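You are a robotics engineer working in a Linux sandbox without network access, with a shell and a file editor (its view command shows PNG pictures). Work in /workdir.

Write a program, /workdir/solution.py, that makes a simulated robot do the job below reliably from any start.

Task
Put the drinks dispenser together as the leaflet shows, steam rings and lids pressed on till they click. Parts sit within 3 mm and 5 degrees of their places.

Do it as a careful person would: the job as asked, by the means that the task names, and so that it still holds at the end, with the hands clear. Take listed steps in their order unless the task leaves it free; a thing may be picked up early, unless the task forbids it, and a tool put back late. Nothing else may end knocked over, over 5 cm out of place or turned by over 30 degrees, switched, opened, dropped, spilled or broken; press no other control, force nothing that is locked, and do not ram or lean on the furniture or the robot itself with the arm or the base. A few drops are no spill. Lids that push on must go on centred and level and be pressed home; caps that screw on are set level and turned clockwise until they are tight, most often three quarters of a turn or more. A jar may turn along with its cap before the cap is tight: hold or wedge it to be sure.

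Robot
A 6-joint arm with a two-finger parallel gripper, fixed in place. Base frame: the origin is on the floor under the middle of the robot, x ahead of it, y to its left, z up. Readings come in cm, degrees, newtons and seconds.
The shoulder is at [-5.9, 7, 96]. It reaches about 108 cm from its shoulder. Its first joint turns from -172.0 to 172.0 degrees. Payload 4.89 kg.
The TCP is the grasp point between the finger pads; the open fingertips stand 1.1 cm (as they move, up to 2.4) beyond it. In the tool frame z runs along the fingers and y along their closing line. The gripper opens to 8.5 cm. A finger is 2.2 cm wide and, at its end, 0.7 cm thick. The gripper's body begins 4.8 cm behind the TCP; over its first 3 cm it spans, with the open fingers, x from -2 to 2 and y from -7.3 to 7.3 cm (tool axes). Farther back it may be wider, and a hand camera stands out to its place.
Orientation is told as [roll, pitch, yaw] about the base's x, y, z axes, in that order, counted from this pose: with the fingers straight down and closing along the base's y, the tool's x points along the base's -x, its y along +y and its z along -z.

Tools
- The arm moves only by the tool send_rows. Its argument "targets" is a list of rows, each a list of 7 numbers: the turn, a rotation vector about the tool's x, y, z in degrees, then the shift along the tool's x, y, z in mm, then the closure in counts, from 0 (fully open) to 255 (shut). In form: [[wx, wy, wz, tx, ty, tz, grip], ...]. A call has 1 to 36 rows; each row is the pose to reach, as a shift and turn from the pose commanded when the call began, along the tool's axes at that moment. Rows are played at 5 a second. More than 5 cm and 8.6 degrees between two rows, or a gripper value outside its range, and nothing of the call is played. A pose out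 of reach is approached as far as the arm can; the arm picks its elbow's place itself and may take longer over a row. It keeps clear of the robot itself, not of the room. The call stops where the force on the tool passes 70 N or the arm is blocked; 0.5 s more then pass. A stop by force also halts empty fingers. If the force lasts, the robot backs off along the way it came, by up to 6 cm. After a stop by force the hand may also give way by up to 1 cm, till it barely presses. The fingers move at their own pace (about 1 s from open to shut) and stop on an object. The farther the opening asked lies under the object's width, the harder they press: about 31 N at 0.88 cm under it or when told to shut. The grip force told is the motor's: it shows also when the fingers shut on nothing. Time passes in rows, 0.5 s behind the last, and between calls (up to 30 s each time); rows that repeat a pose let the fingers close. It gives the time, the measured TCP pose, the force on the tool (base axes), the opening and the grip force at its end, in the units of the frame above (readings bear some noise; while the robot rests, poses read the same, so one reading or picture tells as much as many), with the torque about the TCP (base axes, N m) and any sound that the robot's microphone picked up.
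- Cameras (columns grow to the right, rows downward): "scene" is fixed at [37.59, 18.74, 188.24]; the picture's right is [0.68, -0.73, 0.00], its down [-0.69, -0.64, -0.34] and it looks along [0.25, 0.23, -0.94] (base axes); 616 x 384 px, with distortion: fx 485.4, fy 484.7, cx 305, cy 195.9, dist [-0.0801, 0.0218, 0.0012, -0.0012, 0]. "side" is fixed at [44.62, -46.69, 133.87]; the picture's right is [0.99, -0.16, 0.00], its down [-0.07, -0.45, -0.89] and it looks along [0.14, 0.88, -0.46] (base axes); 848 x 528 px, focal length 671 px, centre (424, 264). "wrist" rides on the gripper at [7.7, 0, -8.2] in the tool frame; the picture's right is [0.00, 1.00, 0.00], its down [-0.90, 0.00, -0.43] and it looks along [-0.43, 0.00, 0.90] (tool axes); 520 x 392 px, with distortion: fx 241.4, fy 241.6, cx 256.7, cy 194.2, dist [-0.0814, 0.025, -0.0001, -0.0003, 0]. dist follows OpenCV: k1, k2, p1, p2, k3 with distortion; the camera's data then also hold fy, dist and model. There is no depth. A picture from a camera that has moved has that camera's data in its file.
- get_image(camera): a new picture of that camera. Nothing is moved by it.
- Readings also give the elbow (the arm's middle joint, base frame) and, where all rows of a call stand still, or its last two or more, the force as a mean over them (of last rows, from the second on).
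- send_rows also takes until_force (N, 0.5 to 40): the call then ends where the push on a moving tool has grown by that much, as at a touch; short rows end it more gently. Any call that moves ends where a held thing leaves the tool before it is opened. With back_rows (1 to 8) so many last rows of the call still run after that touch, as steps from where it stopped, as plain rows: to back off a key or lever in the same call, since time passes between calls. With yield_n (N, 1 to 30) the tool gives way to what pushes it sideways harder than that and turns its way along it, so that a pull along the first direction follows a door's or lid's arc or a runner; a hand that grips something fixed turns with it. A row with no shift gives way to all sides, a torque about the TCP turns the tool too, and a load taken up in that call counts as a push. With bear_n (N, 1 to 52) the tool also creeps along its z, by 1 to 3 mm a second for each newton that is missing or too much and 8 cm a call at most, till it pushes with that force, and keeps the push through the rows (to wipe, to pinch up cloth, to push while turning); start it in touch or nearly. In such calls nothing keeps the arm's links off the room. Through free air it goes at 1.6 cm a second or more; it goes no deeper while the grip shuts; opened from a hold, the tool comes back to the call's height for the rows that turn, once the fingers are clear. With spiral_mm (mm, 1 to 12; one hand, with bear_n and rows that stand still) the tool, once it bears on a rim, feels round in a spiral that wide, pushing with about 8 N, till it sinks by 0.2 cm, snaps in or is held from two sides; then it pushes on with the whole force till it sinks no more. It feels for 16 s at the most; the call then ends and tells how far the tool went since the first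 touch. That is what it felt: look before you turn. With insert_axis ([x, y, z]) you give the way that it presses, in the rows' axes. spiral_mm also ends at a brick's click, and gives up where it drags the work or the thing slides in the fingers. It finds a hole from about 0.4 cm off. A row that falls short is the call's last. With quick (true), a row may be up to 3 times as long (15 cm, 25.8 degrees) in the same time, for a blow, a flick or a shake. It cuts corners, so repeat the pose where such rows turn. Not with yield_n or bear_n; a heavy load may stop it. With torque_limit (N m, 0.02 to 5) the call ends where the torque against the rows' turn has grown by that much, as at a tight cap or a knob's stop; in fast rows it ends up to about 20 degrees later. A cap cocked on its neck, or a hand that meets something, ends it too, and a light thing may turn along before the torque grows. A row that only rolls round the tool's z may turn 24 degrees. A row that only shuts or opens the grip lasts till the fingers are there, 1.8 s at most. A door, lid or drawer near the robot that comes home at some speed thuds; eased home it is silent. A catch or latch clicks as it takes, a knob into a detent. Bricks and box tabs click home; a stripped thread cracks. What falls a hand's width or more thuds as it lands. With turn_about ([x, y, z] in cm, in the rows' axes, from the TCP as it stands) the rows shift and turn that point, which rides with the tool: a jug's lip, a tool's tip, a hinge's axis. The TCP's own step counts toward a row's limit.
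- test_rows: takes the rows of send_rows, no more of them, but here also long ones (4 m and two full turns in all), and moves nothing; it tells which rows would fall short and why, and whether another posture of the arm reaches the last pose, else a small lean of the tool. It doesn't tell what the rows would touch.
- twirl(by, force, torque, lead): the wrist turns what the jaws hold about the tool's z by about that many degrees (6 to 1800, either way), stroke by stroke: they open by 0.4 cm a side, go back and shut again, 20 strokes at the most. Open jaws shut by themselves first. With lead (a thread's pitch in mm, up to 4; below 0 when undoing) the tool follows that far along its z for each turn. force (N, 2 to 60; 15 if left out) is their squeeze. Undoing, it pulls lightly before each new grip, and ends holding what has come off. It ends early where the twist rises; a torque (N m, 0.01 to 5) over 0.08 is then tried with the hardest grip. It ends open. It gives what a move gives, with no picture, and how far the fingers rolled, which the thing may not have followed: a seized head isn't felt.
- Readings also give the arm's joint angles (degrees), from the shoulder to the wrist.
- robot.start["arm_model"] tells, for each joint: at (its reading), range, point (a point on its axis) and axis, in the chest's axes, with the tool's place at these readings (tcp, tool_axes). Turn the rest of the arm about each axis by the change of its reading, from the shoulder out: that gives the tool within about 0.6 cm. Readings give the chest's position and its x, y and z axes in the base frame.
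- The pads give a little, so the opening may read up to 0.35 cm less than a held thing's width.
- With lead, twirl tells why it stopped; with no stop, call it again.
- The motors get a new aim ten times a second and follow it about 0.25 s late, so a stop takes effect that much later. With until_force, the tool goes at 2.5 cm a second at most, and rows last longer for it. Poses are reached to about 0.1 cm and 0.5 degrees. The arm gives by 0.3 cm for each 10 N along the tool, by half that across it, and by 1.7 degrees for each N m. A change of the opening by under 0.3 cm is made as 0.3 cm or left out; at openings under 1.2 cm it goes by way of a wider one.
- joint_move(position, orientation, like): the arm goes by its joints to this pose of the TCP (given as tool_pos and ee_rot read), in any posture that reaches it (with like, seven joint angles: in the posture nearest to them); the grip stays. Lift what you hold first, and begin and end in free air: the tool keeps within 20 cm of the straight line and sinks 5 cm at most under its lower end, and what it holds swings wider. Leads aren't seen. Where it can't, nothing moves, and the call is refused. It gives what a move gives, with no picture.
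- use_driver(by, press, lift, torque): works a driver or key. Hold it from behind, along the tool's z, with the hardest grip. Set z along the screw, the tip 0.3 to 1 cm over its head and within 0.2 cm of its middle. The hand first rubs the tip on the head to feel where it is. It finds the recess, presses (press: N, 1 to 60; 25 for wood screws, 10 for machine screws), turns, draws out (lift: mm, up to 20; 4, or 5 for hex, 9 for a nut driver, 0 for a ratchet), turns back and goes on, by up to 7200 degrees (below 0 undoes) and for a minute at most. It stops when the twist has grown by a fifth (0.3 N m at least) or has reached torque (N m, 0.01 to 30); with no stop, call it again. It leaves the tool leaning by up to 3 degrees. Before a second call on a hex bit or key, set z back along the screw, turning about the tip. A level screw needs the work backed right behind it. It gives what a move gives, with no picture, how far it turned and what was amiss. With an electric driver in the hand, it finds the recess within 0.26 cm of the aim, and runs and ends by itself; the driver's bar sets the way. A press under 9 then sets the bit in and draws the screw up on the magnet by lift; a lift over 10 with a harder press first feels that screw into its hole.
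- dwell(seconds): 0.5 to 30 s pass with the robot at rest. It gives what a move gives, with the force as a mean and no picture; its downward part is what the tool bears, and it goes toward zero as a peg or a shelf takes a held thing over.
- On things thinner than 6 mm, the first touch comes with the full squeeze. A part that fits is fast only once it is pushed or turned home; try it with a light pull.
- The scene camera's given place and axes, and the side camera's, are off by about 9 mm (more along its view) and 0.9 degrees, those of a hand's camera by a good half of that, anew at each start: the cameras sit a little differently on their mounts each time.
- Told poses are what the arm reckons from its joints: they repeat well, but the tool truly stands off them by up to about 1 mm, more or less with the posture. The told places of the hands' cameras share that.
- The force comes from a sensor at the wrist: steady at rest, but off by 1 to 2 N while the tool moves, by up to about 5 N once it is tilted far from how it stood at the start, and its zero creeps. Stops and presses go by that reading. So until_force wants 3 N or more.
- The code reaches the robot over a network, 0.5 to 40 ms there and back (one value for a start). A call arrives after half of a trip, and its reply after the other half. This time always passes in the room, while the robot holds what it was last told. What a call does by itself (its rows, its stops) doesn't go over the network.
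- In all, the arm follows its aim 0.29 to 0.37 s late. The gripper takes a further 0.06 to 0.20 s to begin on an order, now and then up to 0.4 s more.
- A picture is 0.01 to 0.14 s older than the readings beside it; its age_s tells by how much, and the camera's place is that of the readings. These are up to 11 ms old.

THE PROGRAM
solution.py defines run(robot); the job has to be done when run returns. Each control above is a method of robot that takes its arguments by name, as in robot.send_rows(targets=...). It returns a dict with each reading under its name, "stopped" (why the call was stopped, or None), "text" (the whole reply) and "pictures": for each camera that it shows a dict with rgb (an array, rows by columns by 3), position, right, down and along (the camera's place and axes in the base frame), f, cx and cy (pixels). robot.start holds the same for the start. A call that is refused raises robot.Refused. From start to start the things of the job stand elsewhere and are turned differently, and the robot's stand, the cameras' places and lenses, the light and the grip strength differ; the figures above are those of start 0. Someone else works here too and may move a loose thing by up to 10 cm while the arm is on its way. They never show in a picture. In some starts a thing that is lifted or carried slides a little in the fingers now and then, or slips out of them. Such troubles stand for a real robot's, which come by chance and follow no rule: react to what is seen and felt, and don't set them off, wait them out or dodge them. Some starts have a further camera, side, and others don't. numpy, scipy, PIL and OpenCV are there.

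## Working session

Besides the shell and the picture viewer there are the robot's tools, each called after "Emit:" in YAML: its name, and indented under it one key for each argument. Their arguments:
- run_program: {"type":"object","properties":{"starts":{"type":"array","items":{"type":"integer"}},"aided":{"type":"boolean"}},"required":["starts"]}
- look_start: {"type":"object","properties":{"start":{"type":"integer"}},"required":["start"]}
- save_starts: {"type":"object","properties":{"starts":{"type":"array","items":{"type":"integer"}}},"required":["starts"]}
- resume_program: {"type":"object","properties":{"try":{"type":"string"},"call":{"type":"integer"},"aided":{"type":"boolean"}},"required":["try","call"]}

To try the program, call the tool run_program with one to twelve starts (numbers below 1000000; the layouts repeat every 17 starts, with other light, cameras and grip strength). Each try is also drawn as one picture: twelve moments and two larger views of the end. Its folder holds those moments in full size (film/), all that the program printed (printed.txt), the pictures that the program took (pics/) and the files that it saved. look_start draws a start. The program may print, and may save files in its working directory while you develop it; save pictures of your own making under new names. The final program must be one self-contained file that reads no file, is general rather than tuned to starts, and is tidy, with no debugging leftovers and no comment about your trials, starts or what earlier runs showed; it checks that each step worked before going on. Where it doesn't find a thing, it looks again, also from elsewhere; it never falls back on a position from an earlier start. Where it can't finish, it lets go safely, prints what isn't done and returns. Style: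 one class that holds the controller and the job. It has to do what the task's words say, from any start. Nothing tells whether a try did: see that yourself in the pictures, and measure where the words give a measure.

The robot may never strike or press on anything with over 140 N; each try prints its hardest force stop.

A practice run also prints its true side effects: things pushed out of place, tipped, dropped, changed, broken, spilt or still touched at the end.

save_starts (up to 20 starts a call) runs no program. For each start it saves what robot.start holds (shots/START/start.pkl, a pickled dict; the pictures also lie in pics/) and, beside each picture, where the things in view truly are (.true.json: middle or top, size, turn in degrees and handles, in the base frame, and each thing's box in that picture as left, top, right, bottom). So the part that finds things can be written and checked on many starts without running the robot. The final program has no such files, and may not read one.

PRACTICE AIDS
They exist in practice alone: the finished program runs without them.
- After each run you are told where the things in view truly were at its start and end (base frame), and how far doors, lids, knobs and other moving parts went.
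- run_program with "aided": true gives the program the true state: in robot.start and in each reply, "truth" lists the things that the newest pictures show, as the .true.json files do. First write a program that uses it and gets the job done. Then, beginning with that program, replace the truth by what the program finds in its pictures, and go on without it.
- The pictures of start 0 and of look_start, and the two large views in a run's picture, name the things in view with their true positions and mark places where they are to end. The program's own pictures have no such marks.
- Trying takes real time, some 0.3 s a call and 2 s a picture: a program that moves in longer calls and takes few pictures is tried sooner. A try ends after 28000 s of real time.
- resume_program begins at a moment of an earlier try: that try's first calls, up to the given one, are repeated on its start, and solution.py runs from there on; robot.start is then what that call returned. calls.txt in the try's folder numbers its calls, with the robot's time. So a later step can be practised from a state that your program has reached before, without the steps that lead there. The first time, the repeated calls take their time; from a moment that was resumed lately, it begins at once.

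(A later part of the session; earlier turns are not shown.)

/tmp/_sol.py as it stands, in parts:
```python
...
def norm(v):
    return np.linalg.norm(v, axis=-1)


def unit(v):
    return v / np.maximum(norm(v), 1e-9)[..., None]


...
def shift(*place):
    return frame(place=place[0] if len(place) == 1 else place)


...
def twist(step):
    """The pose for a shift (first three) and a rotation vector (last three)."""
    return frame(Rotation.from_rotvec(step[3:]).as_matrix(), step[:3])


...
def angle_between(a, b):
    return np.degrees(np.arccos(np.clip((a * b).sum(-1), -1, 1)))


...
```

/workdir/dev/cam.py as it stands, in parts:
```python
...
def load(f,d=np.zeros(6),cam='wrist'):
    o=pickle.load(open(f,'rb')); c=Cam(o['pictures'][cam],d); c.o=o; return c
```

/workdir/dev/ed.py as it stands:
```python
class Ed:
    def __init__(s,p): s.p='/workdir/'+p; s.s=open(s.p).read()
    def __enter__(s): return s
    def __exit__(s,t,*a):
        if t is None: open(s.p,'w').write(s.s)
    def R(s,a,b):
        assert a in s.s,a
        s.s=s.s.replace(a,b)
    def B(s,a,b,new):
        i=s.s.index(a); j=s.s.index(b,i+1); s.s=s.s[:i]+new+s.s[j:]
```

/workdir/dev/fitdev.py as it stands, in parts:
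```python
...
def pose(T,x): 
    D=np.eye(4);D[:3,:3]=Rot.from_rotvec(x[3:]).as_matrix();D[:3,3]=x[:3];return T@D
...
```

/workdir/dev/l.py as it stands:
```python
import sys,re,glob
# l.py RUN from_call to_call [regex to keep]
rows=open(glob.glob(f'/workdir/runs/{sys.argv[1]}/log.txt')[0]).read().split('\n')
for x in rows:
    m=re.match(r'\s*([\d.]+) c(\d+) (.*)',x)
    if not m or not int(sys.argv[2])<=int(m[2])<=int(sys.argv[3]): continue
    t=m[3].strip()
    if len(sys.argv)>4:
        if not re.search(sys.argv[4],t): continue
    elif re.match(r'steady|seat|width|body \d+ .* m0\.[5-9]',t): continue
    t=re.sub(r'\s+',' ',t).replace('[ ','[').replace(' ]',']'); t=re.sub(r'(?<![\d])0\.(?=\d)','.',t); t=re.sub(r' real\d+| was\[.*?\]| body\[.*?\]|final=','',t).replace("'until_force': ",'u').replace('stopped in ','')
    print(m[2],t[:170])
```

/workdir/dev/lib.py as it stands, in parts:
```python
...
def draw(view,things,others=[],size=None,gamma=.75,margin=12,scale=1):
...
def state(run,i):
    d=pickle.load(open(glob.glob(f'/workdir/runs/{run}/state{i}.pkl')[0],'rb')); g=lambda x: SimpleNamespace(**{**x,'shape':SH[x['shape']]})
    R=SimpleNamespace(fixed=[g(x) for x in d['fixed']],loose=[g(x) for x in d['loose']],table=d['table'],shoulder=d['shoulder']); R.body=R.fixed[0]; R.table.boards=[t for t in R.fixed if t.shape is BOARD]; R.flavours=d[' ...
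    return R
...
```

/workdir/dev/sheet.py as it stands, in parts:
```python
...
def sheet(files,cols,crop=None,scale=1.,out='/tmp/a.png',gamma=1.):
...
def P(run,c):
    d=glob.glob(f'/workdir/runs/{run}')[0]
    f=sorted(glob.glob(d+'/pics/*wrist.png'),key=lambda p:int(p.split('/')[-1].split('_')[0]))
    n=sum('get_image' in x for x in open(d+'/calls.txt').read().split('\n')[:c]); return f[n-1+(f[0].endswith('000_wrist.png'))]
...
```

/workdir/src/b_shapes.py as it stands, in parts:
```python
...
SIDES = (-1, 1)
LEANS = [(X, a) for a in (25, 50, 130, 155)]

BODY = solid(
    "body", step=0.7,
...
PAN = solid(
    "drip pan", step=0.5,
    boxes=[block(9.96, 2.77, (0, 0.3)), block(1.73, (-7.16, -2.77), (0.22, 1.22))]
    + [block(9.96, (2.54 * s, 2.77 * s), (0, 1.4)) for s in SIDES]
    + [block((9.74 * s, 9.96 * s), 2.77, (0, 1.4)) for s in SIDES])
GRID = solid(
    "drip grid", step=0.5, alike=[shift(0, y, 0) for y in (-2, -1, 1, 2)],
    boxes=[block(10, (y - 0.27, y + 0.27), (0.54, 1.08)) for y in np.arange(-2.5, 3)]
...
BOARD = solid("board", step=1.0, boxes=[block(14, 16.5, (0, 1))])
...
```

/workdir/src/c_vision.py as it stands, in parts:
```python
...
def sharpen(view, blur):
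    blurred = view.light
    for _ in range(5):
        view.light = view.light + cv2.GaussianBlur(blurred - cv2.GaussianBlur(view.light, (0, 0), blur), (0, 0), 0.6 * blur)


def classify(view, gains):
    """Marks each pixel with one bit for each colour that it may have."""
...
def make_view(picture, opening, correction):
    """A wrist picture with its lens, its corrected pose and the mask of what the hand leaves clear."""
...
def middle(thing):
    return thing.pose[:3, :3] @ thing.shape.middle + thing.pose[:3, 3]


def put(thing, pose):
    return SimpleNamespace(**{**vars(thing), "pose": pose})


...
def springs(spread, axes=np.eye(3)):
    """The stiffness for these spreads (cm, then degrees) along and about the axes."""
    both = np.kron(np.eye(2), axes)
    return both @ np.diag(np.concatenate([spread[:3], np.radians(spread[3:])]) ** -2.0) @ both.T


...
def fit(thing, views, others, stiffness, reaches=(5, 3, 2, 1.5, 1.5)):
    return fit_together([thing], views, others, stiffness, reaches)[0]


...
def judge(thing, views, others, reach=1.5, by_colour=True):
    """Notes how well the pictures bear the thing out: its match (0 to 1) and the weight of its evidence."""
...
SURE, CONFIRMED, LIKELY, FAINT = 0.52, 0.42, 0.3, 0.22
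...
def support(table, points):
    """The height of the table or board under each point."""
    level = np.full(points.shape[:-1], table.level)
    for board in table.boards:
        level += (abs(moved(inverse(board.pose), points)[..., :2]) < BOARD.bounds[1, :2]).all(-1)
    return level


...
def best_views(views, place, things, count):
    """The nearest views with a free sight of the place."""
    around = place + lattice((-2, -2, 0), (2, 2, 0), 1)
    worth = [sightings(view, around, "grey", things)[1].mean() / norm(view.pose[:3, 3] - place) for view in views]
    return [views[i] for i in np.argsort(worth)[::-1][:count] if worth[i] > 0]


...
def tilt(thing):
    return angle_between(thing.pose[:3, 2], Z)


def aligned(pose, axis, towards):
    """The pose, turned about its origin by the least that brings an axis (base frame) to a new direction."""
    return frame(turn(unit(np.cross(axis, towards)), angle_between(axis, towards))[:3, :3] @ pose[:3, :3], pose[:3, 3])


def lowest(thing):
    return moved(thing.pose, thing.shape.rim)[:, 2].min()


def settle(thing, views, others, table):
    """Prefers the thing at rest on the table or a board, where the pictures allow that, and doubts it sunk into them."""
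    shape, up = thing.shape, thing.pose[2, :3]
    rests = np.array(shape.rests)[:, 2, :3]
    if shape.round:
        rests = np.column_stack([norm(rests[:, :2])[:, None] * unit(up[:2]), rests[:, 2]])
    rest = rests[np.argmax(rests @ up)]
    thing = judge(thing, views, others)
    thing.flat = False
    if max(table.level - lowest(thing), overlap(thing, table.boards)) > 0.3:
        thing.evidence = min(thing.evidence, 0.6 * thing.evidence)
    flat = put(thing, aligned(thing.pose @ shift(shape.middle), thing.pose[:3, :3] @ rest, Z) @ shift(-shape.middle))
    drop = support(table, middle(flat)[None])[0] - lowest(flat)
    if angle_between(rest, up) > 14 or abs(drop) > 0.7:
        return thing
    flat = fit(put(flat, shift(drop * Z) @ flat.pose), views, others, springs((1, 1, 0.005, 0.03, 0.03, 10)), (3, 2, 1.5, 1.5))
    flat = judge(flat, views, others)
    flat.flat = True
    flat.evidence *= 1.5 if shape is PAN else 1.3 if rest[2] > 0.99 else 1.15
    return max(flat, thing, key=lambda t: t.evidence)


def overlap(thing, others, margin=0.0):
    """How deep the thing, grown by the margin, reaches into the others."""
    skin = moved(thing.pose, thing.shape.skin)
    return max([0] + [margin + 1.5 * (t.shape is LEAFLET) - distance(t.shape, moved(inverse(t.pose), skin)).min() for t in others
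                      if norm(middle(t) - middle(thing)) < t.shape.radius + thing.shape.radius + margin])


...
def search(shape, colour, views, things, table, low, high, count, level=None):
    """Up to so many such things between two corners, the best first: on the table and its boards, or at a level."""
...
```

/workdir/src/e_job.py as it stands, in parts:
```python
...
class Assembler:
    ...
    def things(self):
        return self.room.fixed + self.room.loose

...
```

```bash
cd /workdir/dev; cp -r ../src /tmp/src_bak; python - <<'E'
from ed import Ed
with Ed('src/b_shapes.py') as e:
    e.R('LEANS = [(X, a) for a in (25, 50, 130, 155)]\n','LEANS = [(X, a) for a in (25, 50, 130, 155)]\nLONG_LEANS = [(X, 25), (X, -25), (Y, 12), (Y, 30), (Y, 55), (Y, -12), (Y, -30), (Y, -55)]\n')
    e.R('"drip pan", step=0.5,\n','"drip pan", step=0.5, leans=LONG_LEANS,\n')
    e.R('"drip grid", step=0.5, alike','"drip grid", step=0.5, leans=LONG_LEANS[1:5], alike')
with Ed('src/c_vision.py') as e:
    e.B('def settle(','def overlap(','''def weigh(thing, views, others, table):
    """Judges the thing, and doubts it where it would hang in the air or reach into something."""
    thing, height = judge(thing, views, others), lowest(thing) - table.level
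    depth = overlap(thing, others, 0.7)
    if height > 1.7 and depth == 0:
        thing.match *= 0.6
    if height > 1.7 and depth == 0 or depth > 0.9 or max(-height, overlap(thing, table.boards)) > 0.3:
        thing.evidence = min(thing.evidence, 0.6 * thing.evidence)
    return thing


def settle(thing, views, others, table):
    """Prefers the thing at rest on the table or a board, where the pictures allow that."""
    shape, up = thing.shape, thing.pose[2, :3]
    rests = np.array(shape.rests)[:, 2, :3]
    if shape.round:
        rests = np.column_stack([norm(rests[:, :2])[:, None] * unit(up[:2]), rests[:, 2]])
    rest = rests[np.argmax(rests @ up)]
    thing = weigh(thing, views, others, table)
    thing.flat = False
    flat = put(thing, aligned(thing.pose @ shift(shape.middle), thing.pose[:3, :3] @ rest, Z) @ shift(-shape.middle))
    drop = support(table, middle(flat)[None])[0] - lowest(flat)
    if angle_between(rest, up) > 14 or abs(drop) > 0.7:
        return thing
    flat = fit(put(flat, shift(drop * Z) @ flat.pose), views, others, springs((1, 1, 0.005, 0.03, 0.03, 10)), (3, 2, 1.5, 1.5))
    flat = weigh(flat, views, others, table)
    flat.flat = True
    flat.evidence *= 1.5 if shape is PAN else 1.3 if rest[2] > 0.99 else 1.15
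    return max(flat, thing, key=lambda t: t.evidence)


def shake(thing, views, others, table):
    """Tries poses round the best one so far, for a long part that may lie across other things."""
    for step in np.random.default_rng(0).normal(size=(40, 6)) * (0.4, 0.7, 0.9, 0.2, 0.12, 0.05):
        if thing.match > SURE + 0.08:
            break
        start = put(thing, thing.pose @ twist(step))
        seen = fit(start, views, others, springs((1, 1, 1, 10, 10, 10)), (9, 6, 4, 3, 2, 1.5, 1.5))
        thing = max(thing, settle(seen, views, others, table), key=lambda t: t.evidence)
    return thing


''')
E
cat > w2.py <<'E'
from lib import *
from sheet import P
def vs(run,calls):
    s=pickle.load(open(f'/workdir/runs/{run}/state0.pkl','rb')); out=[]
    for c in calls:
        f=P(run,c); p=json.load(open(f[:-3]+'json')); p['rgb']=cv2.imread(f)[:,:,::-1]; v=make_view(p,8.5,s['correction']); classify(v,s['gains']); sharpen(v,s['blur']); out.append(v)
    return out
if __name__=='__main__':
  I=[]
  for run,calls,true in (('028_start61',range(69,80,2),(89.2,33.5,76.4)),('028_start61',(69,71),(89.2,33.5,76.4)),('028_start65',range(70,81,2),(68.6,28.8,77.6)),('028_start65',(70,72),(68.6,28.8,77.6)),('028_start51',range(58,69,2),(77.1,30.5,81.7)),('028_start51',range(70,94,2),(77.1,30.5,81.7))):
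    R=state(run,0); V=vs(run,calls); O=[t for t in R.fixed+R.loose if t.shape not in (BOARD,PAN)]; t0=time.time(); true=np.array(true)
    F=search(PAN,'grey',V,O,R.table,true[:2]-20,true[:2]+20,1); t1=time.time()
    if not F: print(run,'none',t1-t0); continue
    a=F[0]; W=best_views(V,middle(a),O,6); b=shake(a,W,O,R.table)
    print(run,len(V),*[f'| m{t.match:.2f} e{t.evidence:.1f} {middle(t)-true} tilt{tilt(t):.0f}' for t in (a,b)],round(t1-t0),round(time.time()-t1))
    I+=[draw(v,[b],O,size=380) for v in W[:2]]
  sheet(I,4)
E
python w2.py
```

```text
028_start61 6 | m0.46 e8.3 [ 0.27  0.05 -0.76] tilt0 | m0.60 e15.9 [-0.12  0.12 -0.05] tilt4 2 5
028_start61 2 | m0.43 e4.2 [ 0.28  0.05 -0.76] tilt0 | m0.59 e9.2 [-0.11  0.13 -0.05] tilt4 1 2
028_start65 6 | m0.61 e16.5 [0.08 0.01 0.05] tilt17 | m0.61 e16.5 [0.08 0.01 0.05] tilt17 2 0
028_start65 2 | m0.43 e4.8 [ 0.19 -0.09  0.5 ] tilt21 | m0.55 e7.9 [0.12 0.02 0.11] tilt16 1 2
028_start51 6 | m0.67 e19.0 [ 0.01 -0.07 -0.09] tilt30 | m0.67 e19.0 [ 0.01 -0.07 -0.09] tilt30 2 0
028_start51 12 | m0.63 e16.6 [ 0.05 -0.04 -0.13] tilt30 | m0.63 e16.6 [ 0.05 -0.04 -0.13] tilt30 2 0
```

View /tmp/a.png

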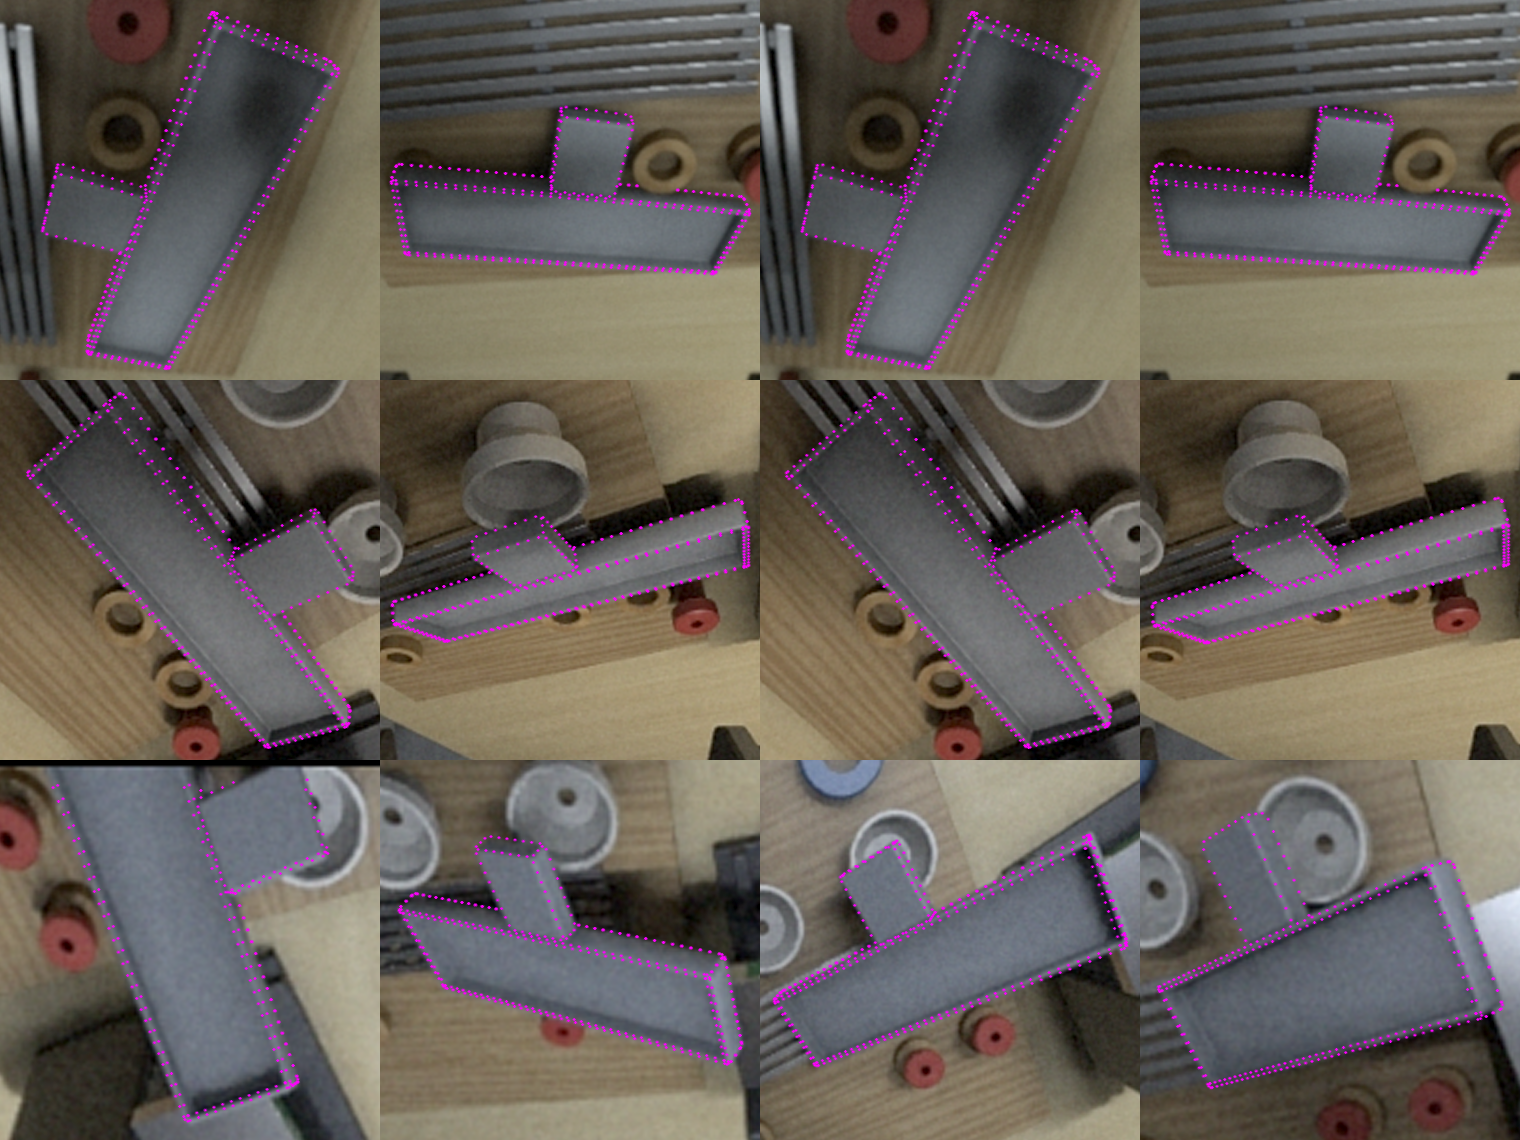

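```bash
cd /workdir; grep -E "DROP|located|!!|grasp (grid|funnel|nozzle)|neighbour|stops so far" runs/028_start64/log.txt | awk '/DROP/{p=1} p' | cut -c1-125 | grep -v "located nozzle\|grasp nozzle" | head -75
```

```text
 176.8 c94 DROP grid 3 [43.67, 53.23, 94.29] False
 179.4 c94 !! the part slipped out
 369.8 c191  neighbour canister [ 2.52 -0.3   1.61] m0.58 
 369.8 c191  neighbour lid [-0.47  0.34 -0.02] m0.75 
 381.7 c199  located grid m0.27 [61.81 44.69 77.57] tilt18 
 381.7 c199 !! no grip on the part
 423.0 c211  neighbour canister [0. 0. 0.] m0.00 
 433.3 c219 !! part not found
 621.1 c311 !! part not found
 787.5 c395  neighbour canister [-3.2   0.92 -1.61] m0.77 true[ 0.19 -0.09  0.05]
 797.6 c403  located grid m0.25 [58.1  47.2  92.47] tilt7 
 797.6 c403 grasp grid grey final=True cost11.1 w5.6 lean58 phi52 st33
 813.9 c407 !! the part isn't where it was
 849.3 c428  located grid m0.37 [61.33 45.59 76.85] tilt13 
 869.6 c432  neighbour stirrer [0. 0. 0.] m0.00 
 883.8 c440  located grid m0.69 [49.37 48.79 74.49] tilt0 true[ 0.13 -0.09  0.01]
 883.8 c440 grasp grid grey final=False cost18.4 w5.6 lean32 phi32 st49
 893.0 c444  neighbour lid [0. 0. 0.] m0.00 
 922.0 c460  located grid m0.71 [66.11 39.95 86.19] tilt0 true[0.09 0.05 0.01]
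 922.0 c460 grasp grid grey final=True cost6.5 w5.6 lean52 phi52 st72
1080.7 c536 grasp funnel white final=True cost0.3 w5.2 lean0 phi0 st62
1110.2 c552 grasp funnel white final=True cost0.4 w5.2 lean0 phi0 st66
1125.8 c561 DROP funnel 3 [79.4, 22.22, 98.96] True
1127.8 c561 !! the part slipped out
1162.1 c582  located funnel m0.76 [79.21 21.51 76.65] tilt0 true[ 0.09 -0.11  0.05]
1162.1 c582 grasp funnel white final=True cost0.4 w5.2 lean0 phi0 st66
1193.4 c599 grasp funnel white final=True cost2.9 w5.2 lean30 phi30 st78
1209.3 c608 DROP funnel 0 [102.19, 23.49, 90.6] False
1210.7 c608 !! the part slipped out
1242.6 c629  located funnel m0.76 [102.99  22.62  75.65] tilt0 true[ 0.11 -0.12  0.05]
1242.6 c629 grasp funnel white final=True cost2.8 w5.2 lean30 phi30 st77
1258.3 c638 DROP funnel 7 [91.06, 30.4, 98.96] True
1261.2 c638 !! the part slipped out
1293.7 c659  located funnel m0.61 [101.43  22.14  76.19] tilt72 true[ 0.07 -0.04  0.01]
1301.0 c663  located funnel m0.52 [101.4   22.12  76.24] tilt71 true[ 0.1  -0.02 -0.04]
1301.0 c663 grasp funnel white final=False cost11.2 w5.2 lean24 phi90 st79
1321.9 c672 DROP funnel 3 [94.57, 21.89, 85.3] False
1323.8 c672 !! the part slipped out
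1355.3 c693  located funnel m0.53 [57.52 52.16 78.83] tilt70 
1373.6 c698  neighbour lid [-1.95  1.44 -0.45] m0.76 
1373.6 c698  neighbour stirrer [-4.07  3.68 -0.  ] m0.71 true[ 0.27 -0.01  0.07]
1388.0 c706 !! part not found
1548.4 c774  located funnel m0.32 [73.71 64.35 91.29] tilt72 
1548.4 c774 grasp funnel white final=True cost5.1 w5.2 lean46 phi45 st79
1560.8 c778 !! the part isn't where it was
1593.1 c799 !! part not found
1731.2 c867  located funnel m0.37 [62.59 46.25 88.58] tilt136 true[-0.09  0.35 -1.18]
1731.2 c867 grasp funnel white final=False cost14.9 w3.6 lean16 phi120 st64
1760.2 c876 !! no hold on the part
1796.1 c897 !! part not found
1949.0 c965  located funnel m0.38 [57.31 52.28 88.72] tilt132 true[ 0.19  0.22 -1.32]
1949.0 c965 grasp funnel white final=False cost14.5 w3.6 lean12 phi120 st67
1968.0 c969  neighbour canister [-2.92  2.38 -0.  ] m0.67 true[0.08 0.01 0.05]
1978.3 c974 !! no hold on the part
2009.8 c995 !! part not found
2097.2 c1039  located funnel m0.42 [51.24 59.63 92.01] tilt102 
2097.2 c1039 grasp funnel white final=True cost5.1 w5.2 lean57 phi45 st45
2117.2 c1048 !! no hold on the part
2151.2 c1069 !! part not found
2285.9 c1137  located funnel m0.25 [85.55 76.93 76.15] tilt99 
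2285.9 c1137 !! no grip on the part
2308.9 c1151 !! part not found
2439.9 c1219  located funnel m0.30 [84.95 76.39 76.67] tilt95 
2439.9 c1219 !! no grip on the part
2466.1 c1233 !! part not found
```

```bash
cd /workdir/dev; python -c "
from sheet import *
r='028_start64'
sheet([P(r,c) for c in (92,103,105,109,432,436,444,452,698)],3,gamma=.7)"; cd ..; python dev/l.py 028_start64 440 462 | cut -c1-140
```

```text
440 refit grid v6 m.29 e2.4 g.29 tilt17 [.11 .01 -.15] #35
440 located grid m.69 [49.37 48.79 74.49] tilt0 true[.13 -.09 .01]
440 grasp grid grey False cost18.4 w5.6 lean32 phi32 st49
444 refit grid v1 m.71 e12.3 g.69 flat [.07 -.04 0.] true[.07 -.04 .01] #36
444 neighbour lid [0. 0. 0.] m.00
451 hold grid m.69 w5.6 [-.02 -0. .01] [-.01 -.22 -.05] true[.08 -.01 .05] #37
453 feel short .17 [.04 -.05 -.15]
455 == step 1 drip grid
460 refit grid v2 m.71 e18.9 g.71 flat [-.08 .01 -0.] true[.09 .05 .01]
460 located grid m.71 [66.11 39.95 86.19] tilt0 true[.09 .05 .01]
460 grasp grid grey True cost6.5 w5.6 lean52 phi52 st72
```

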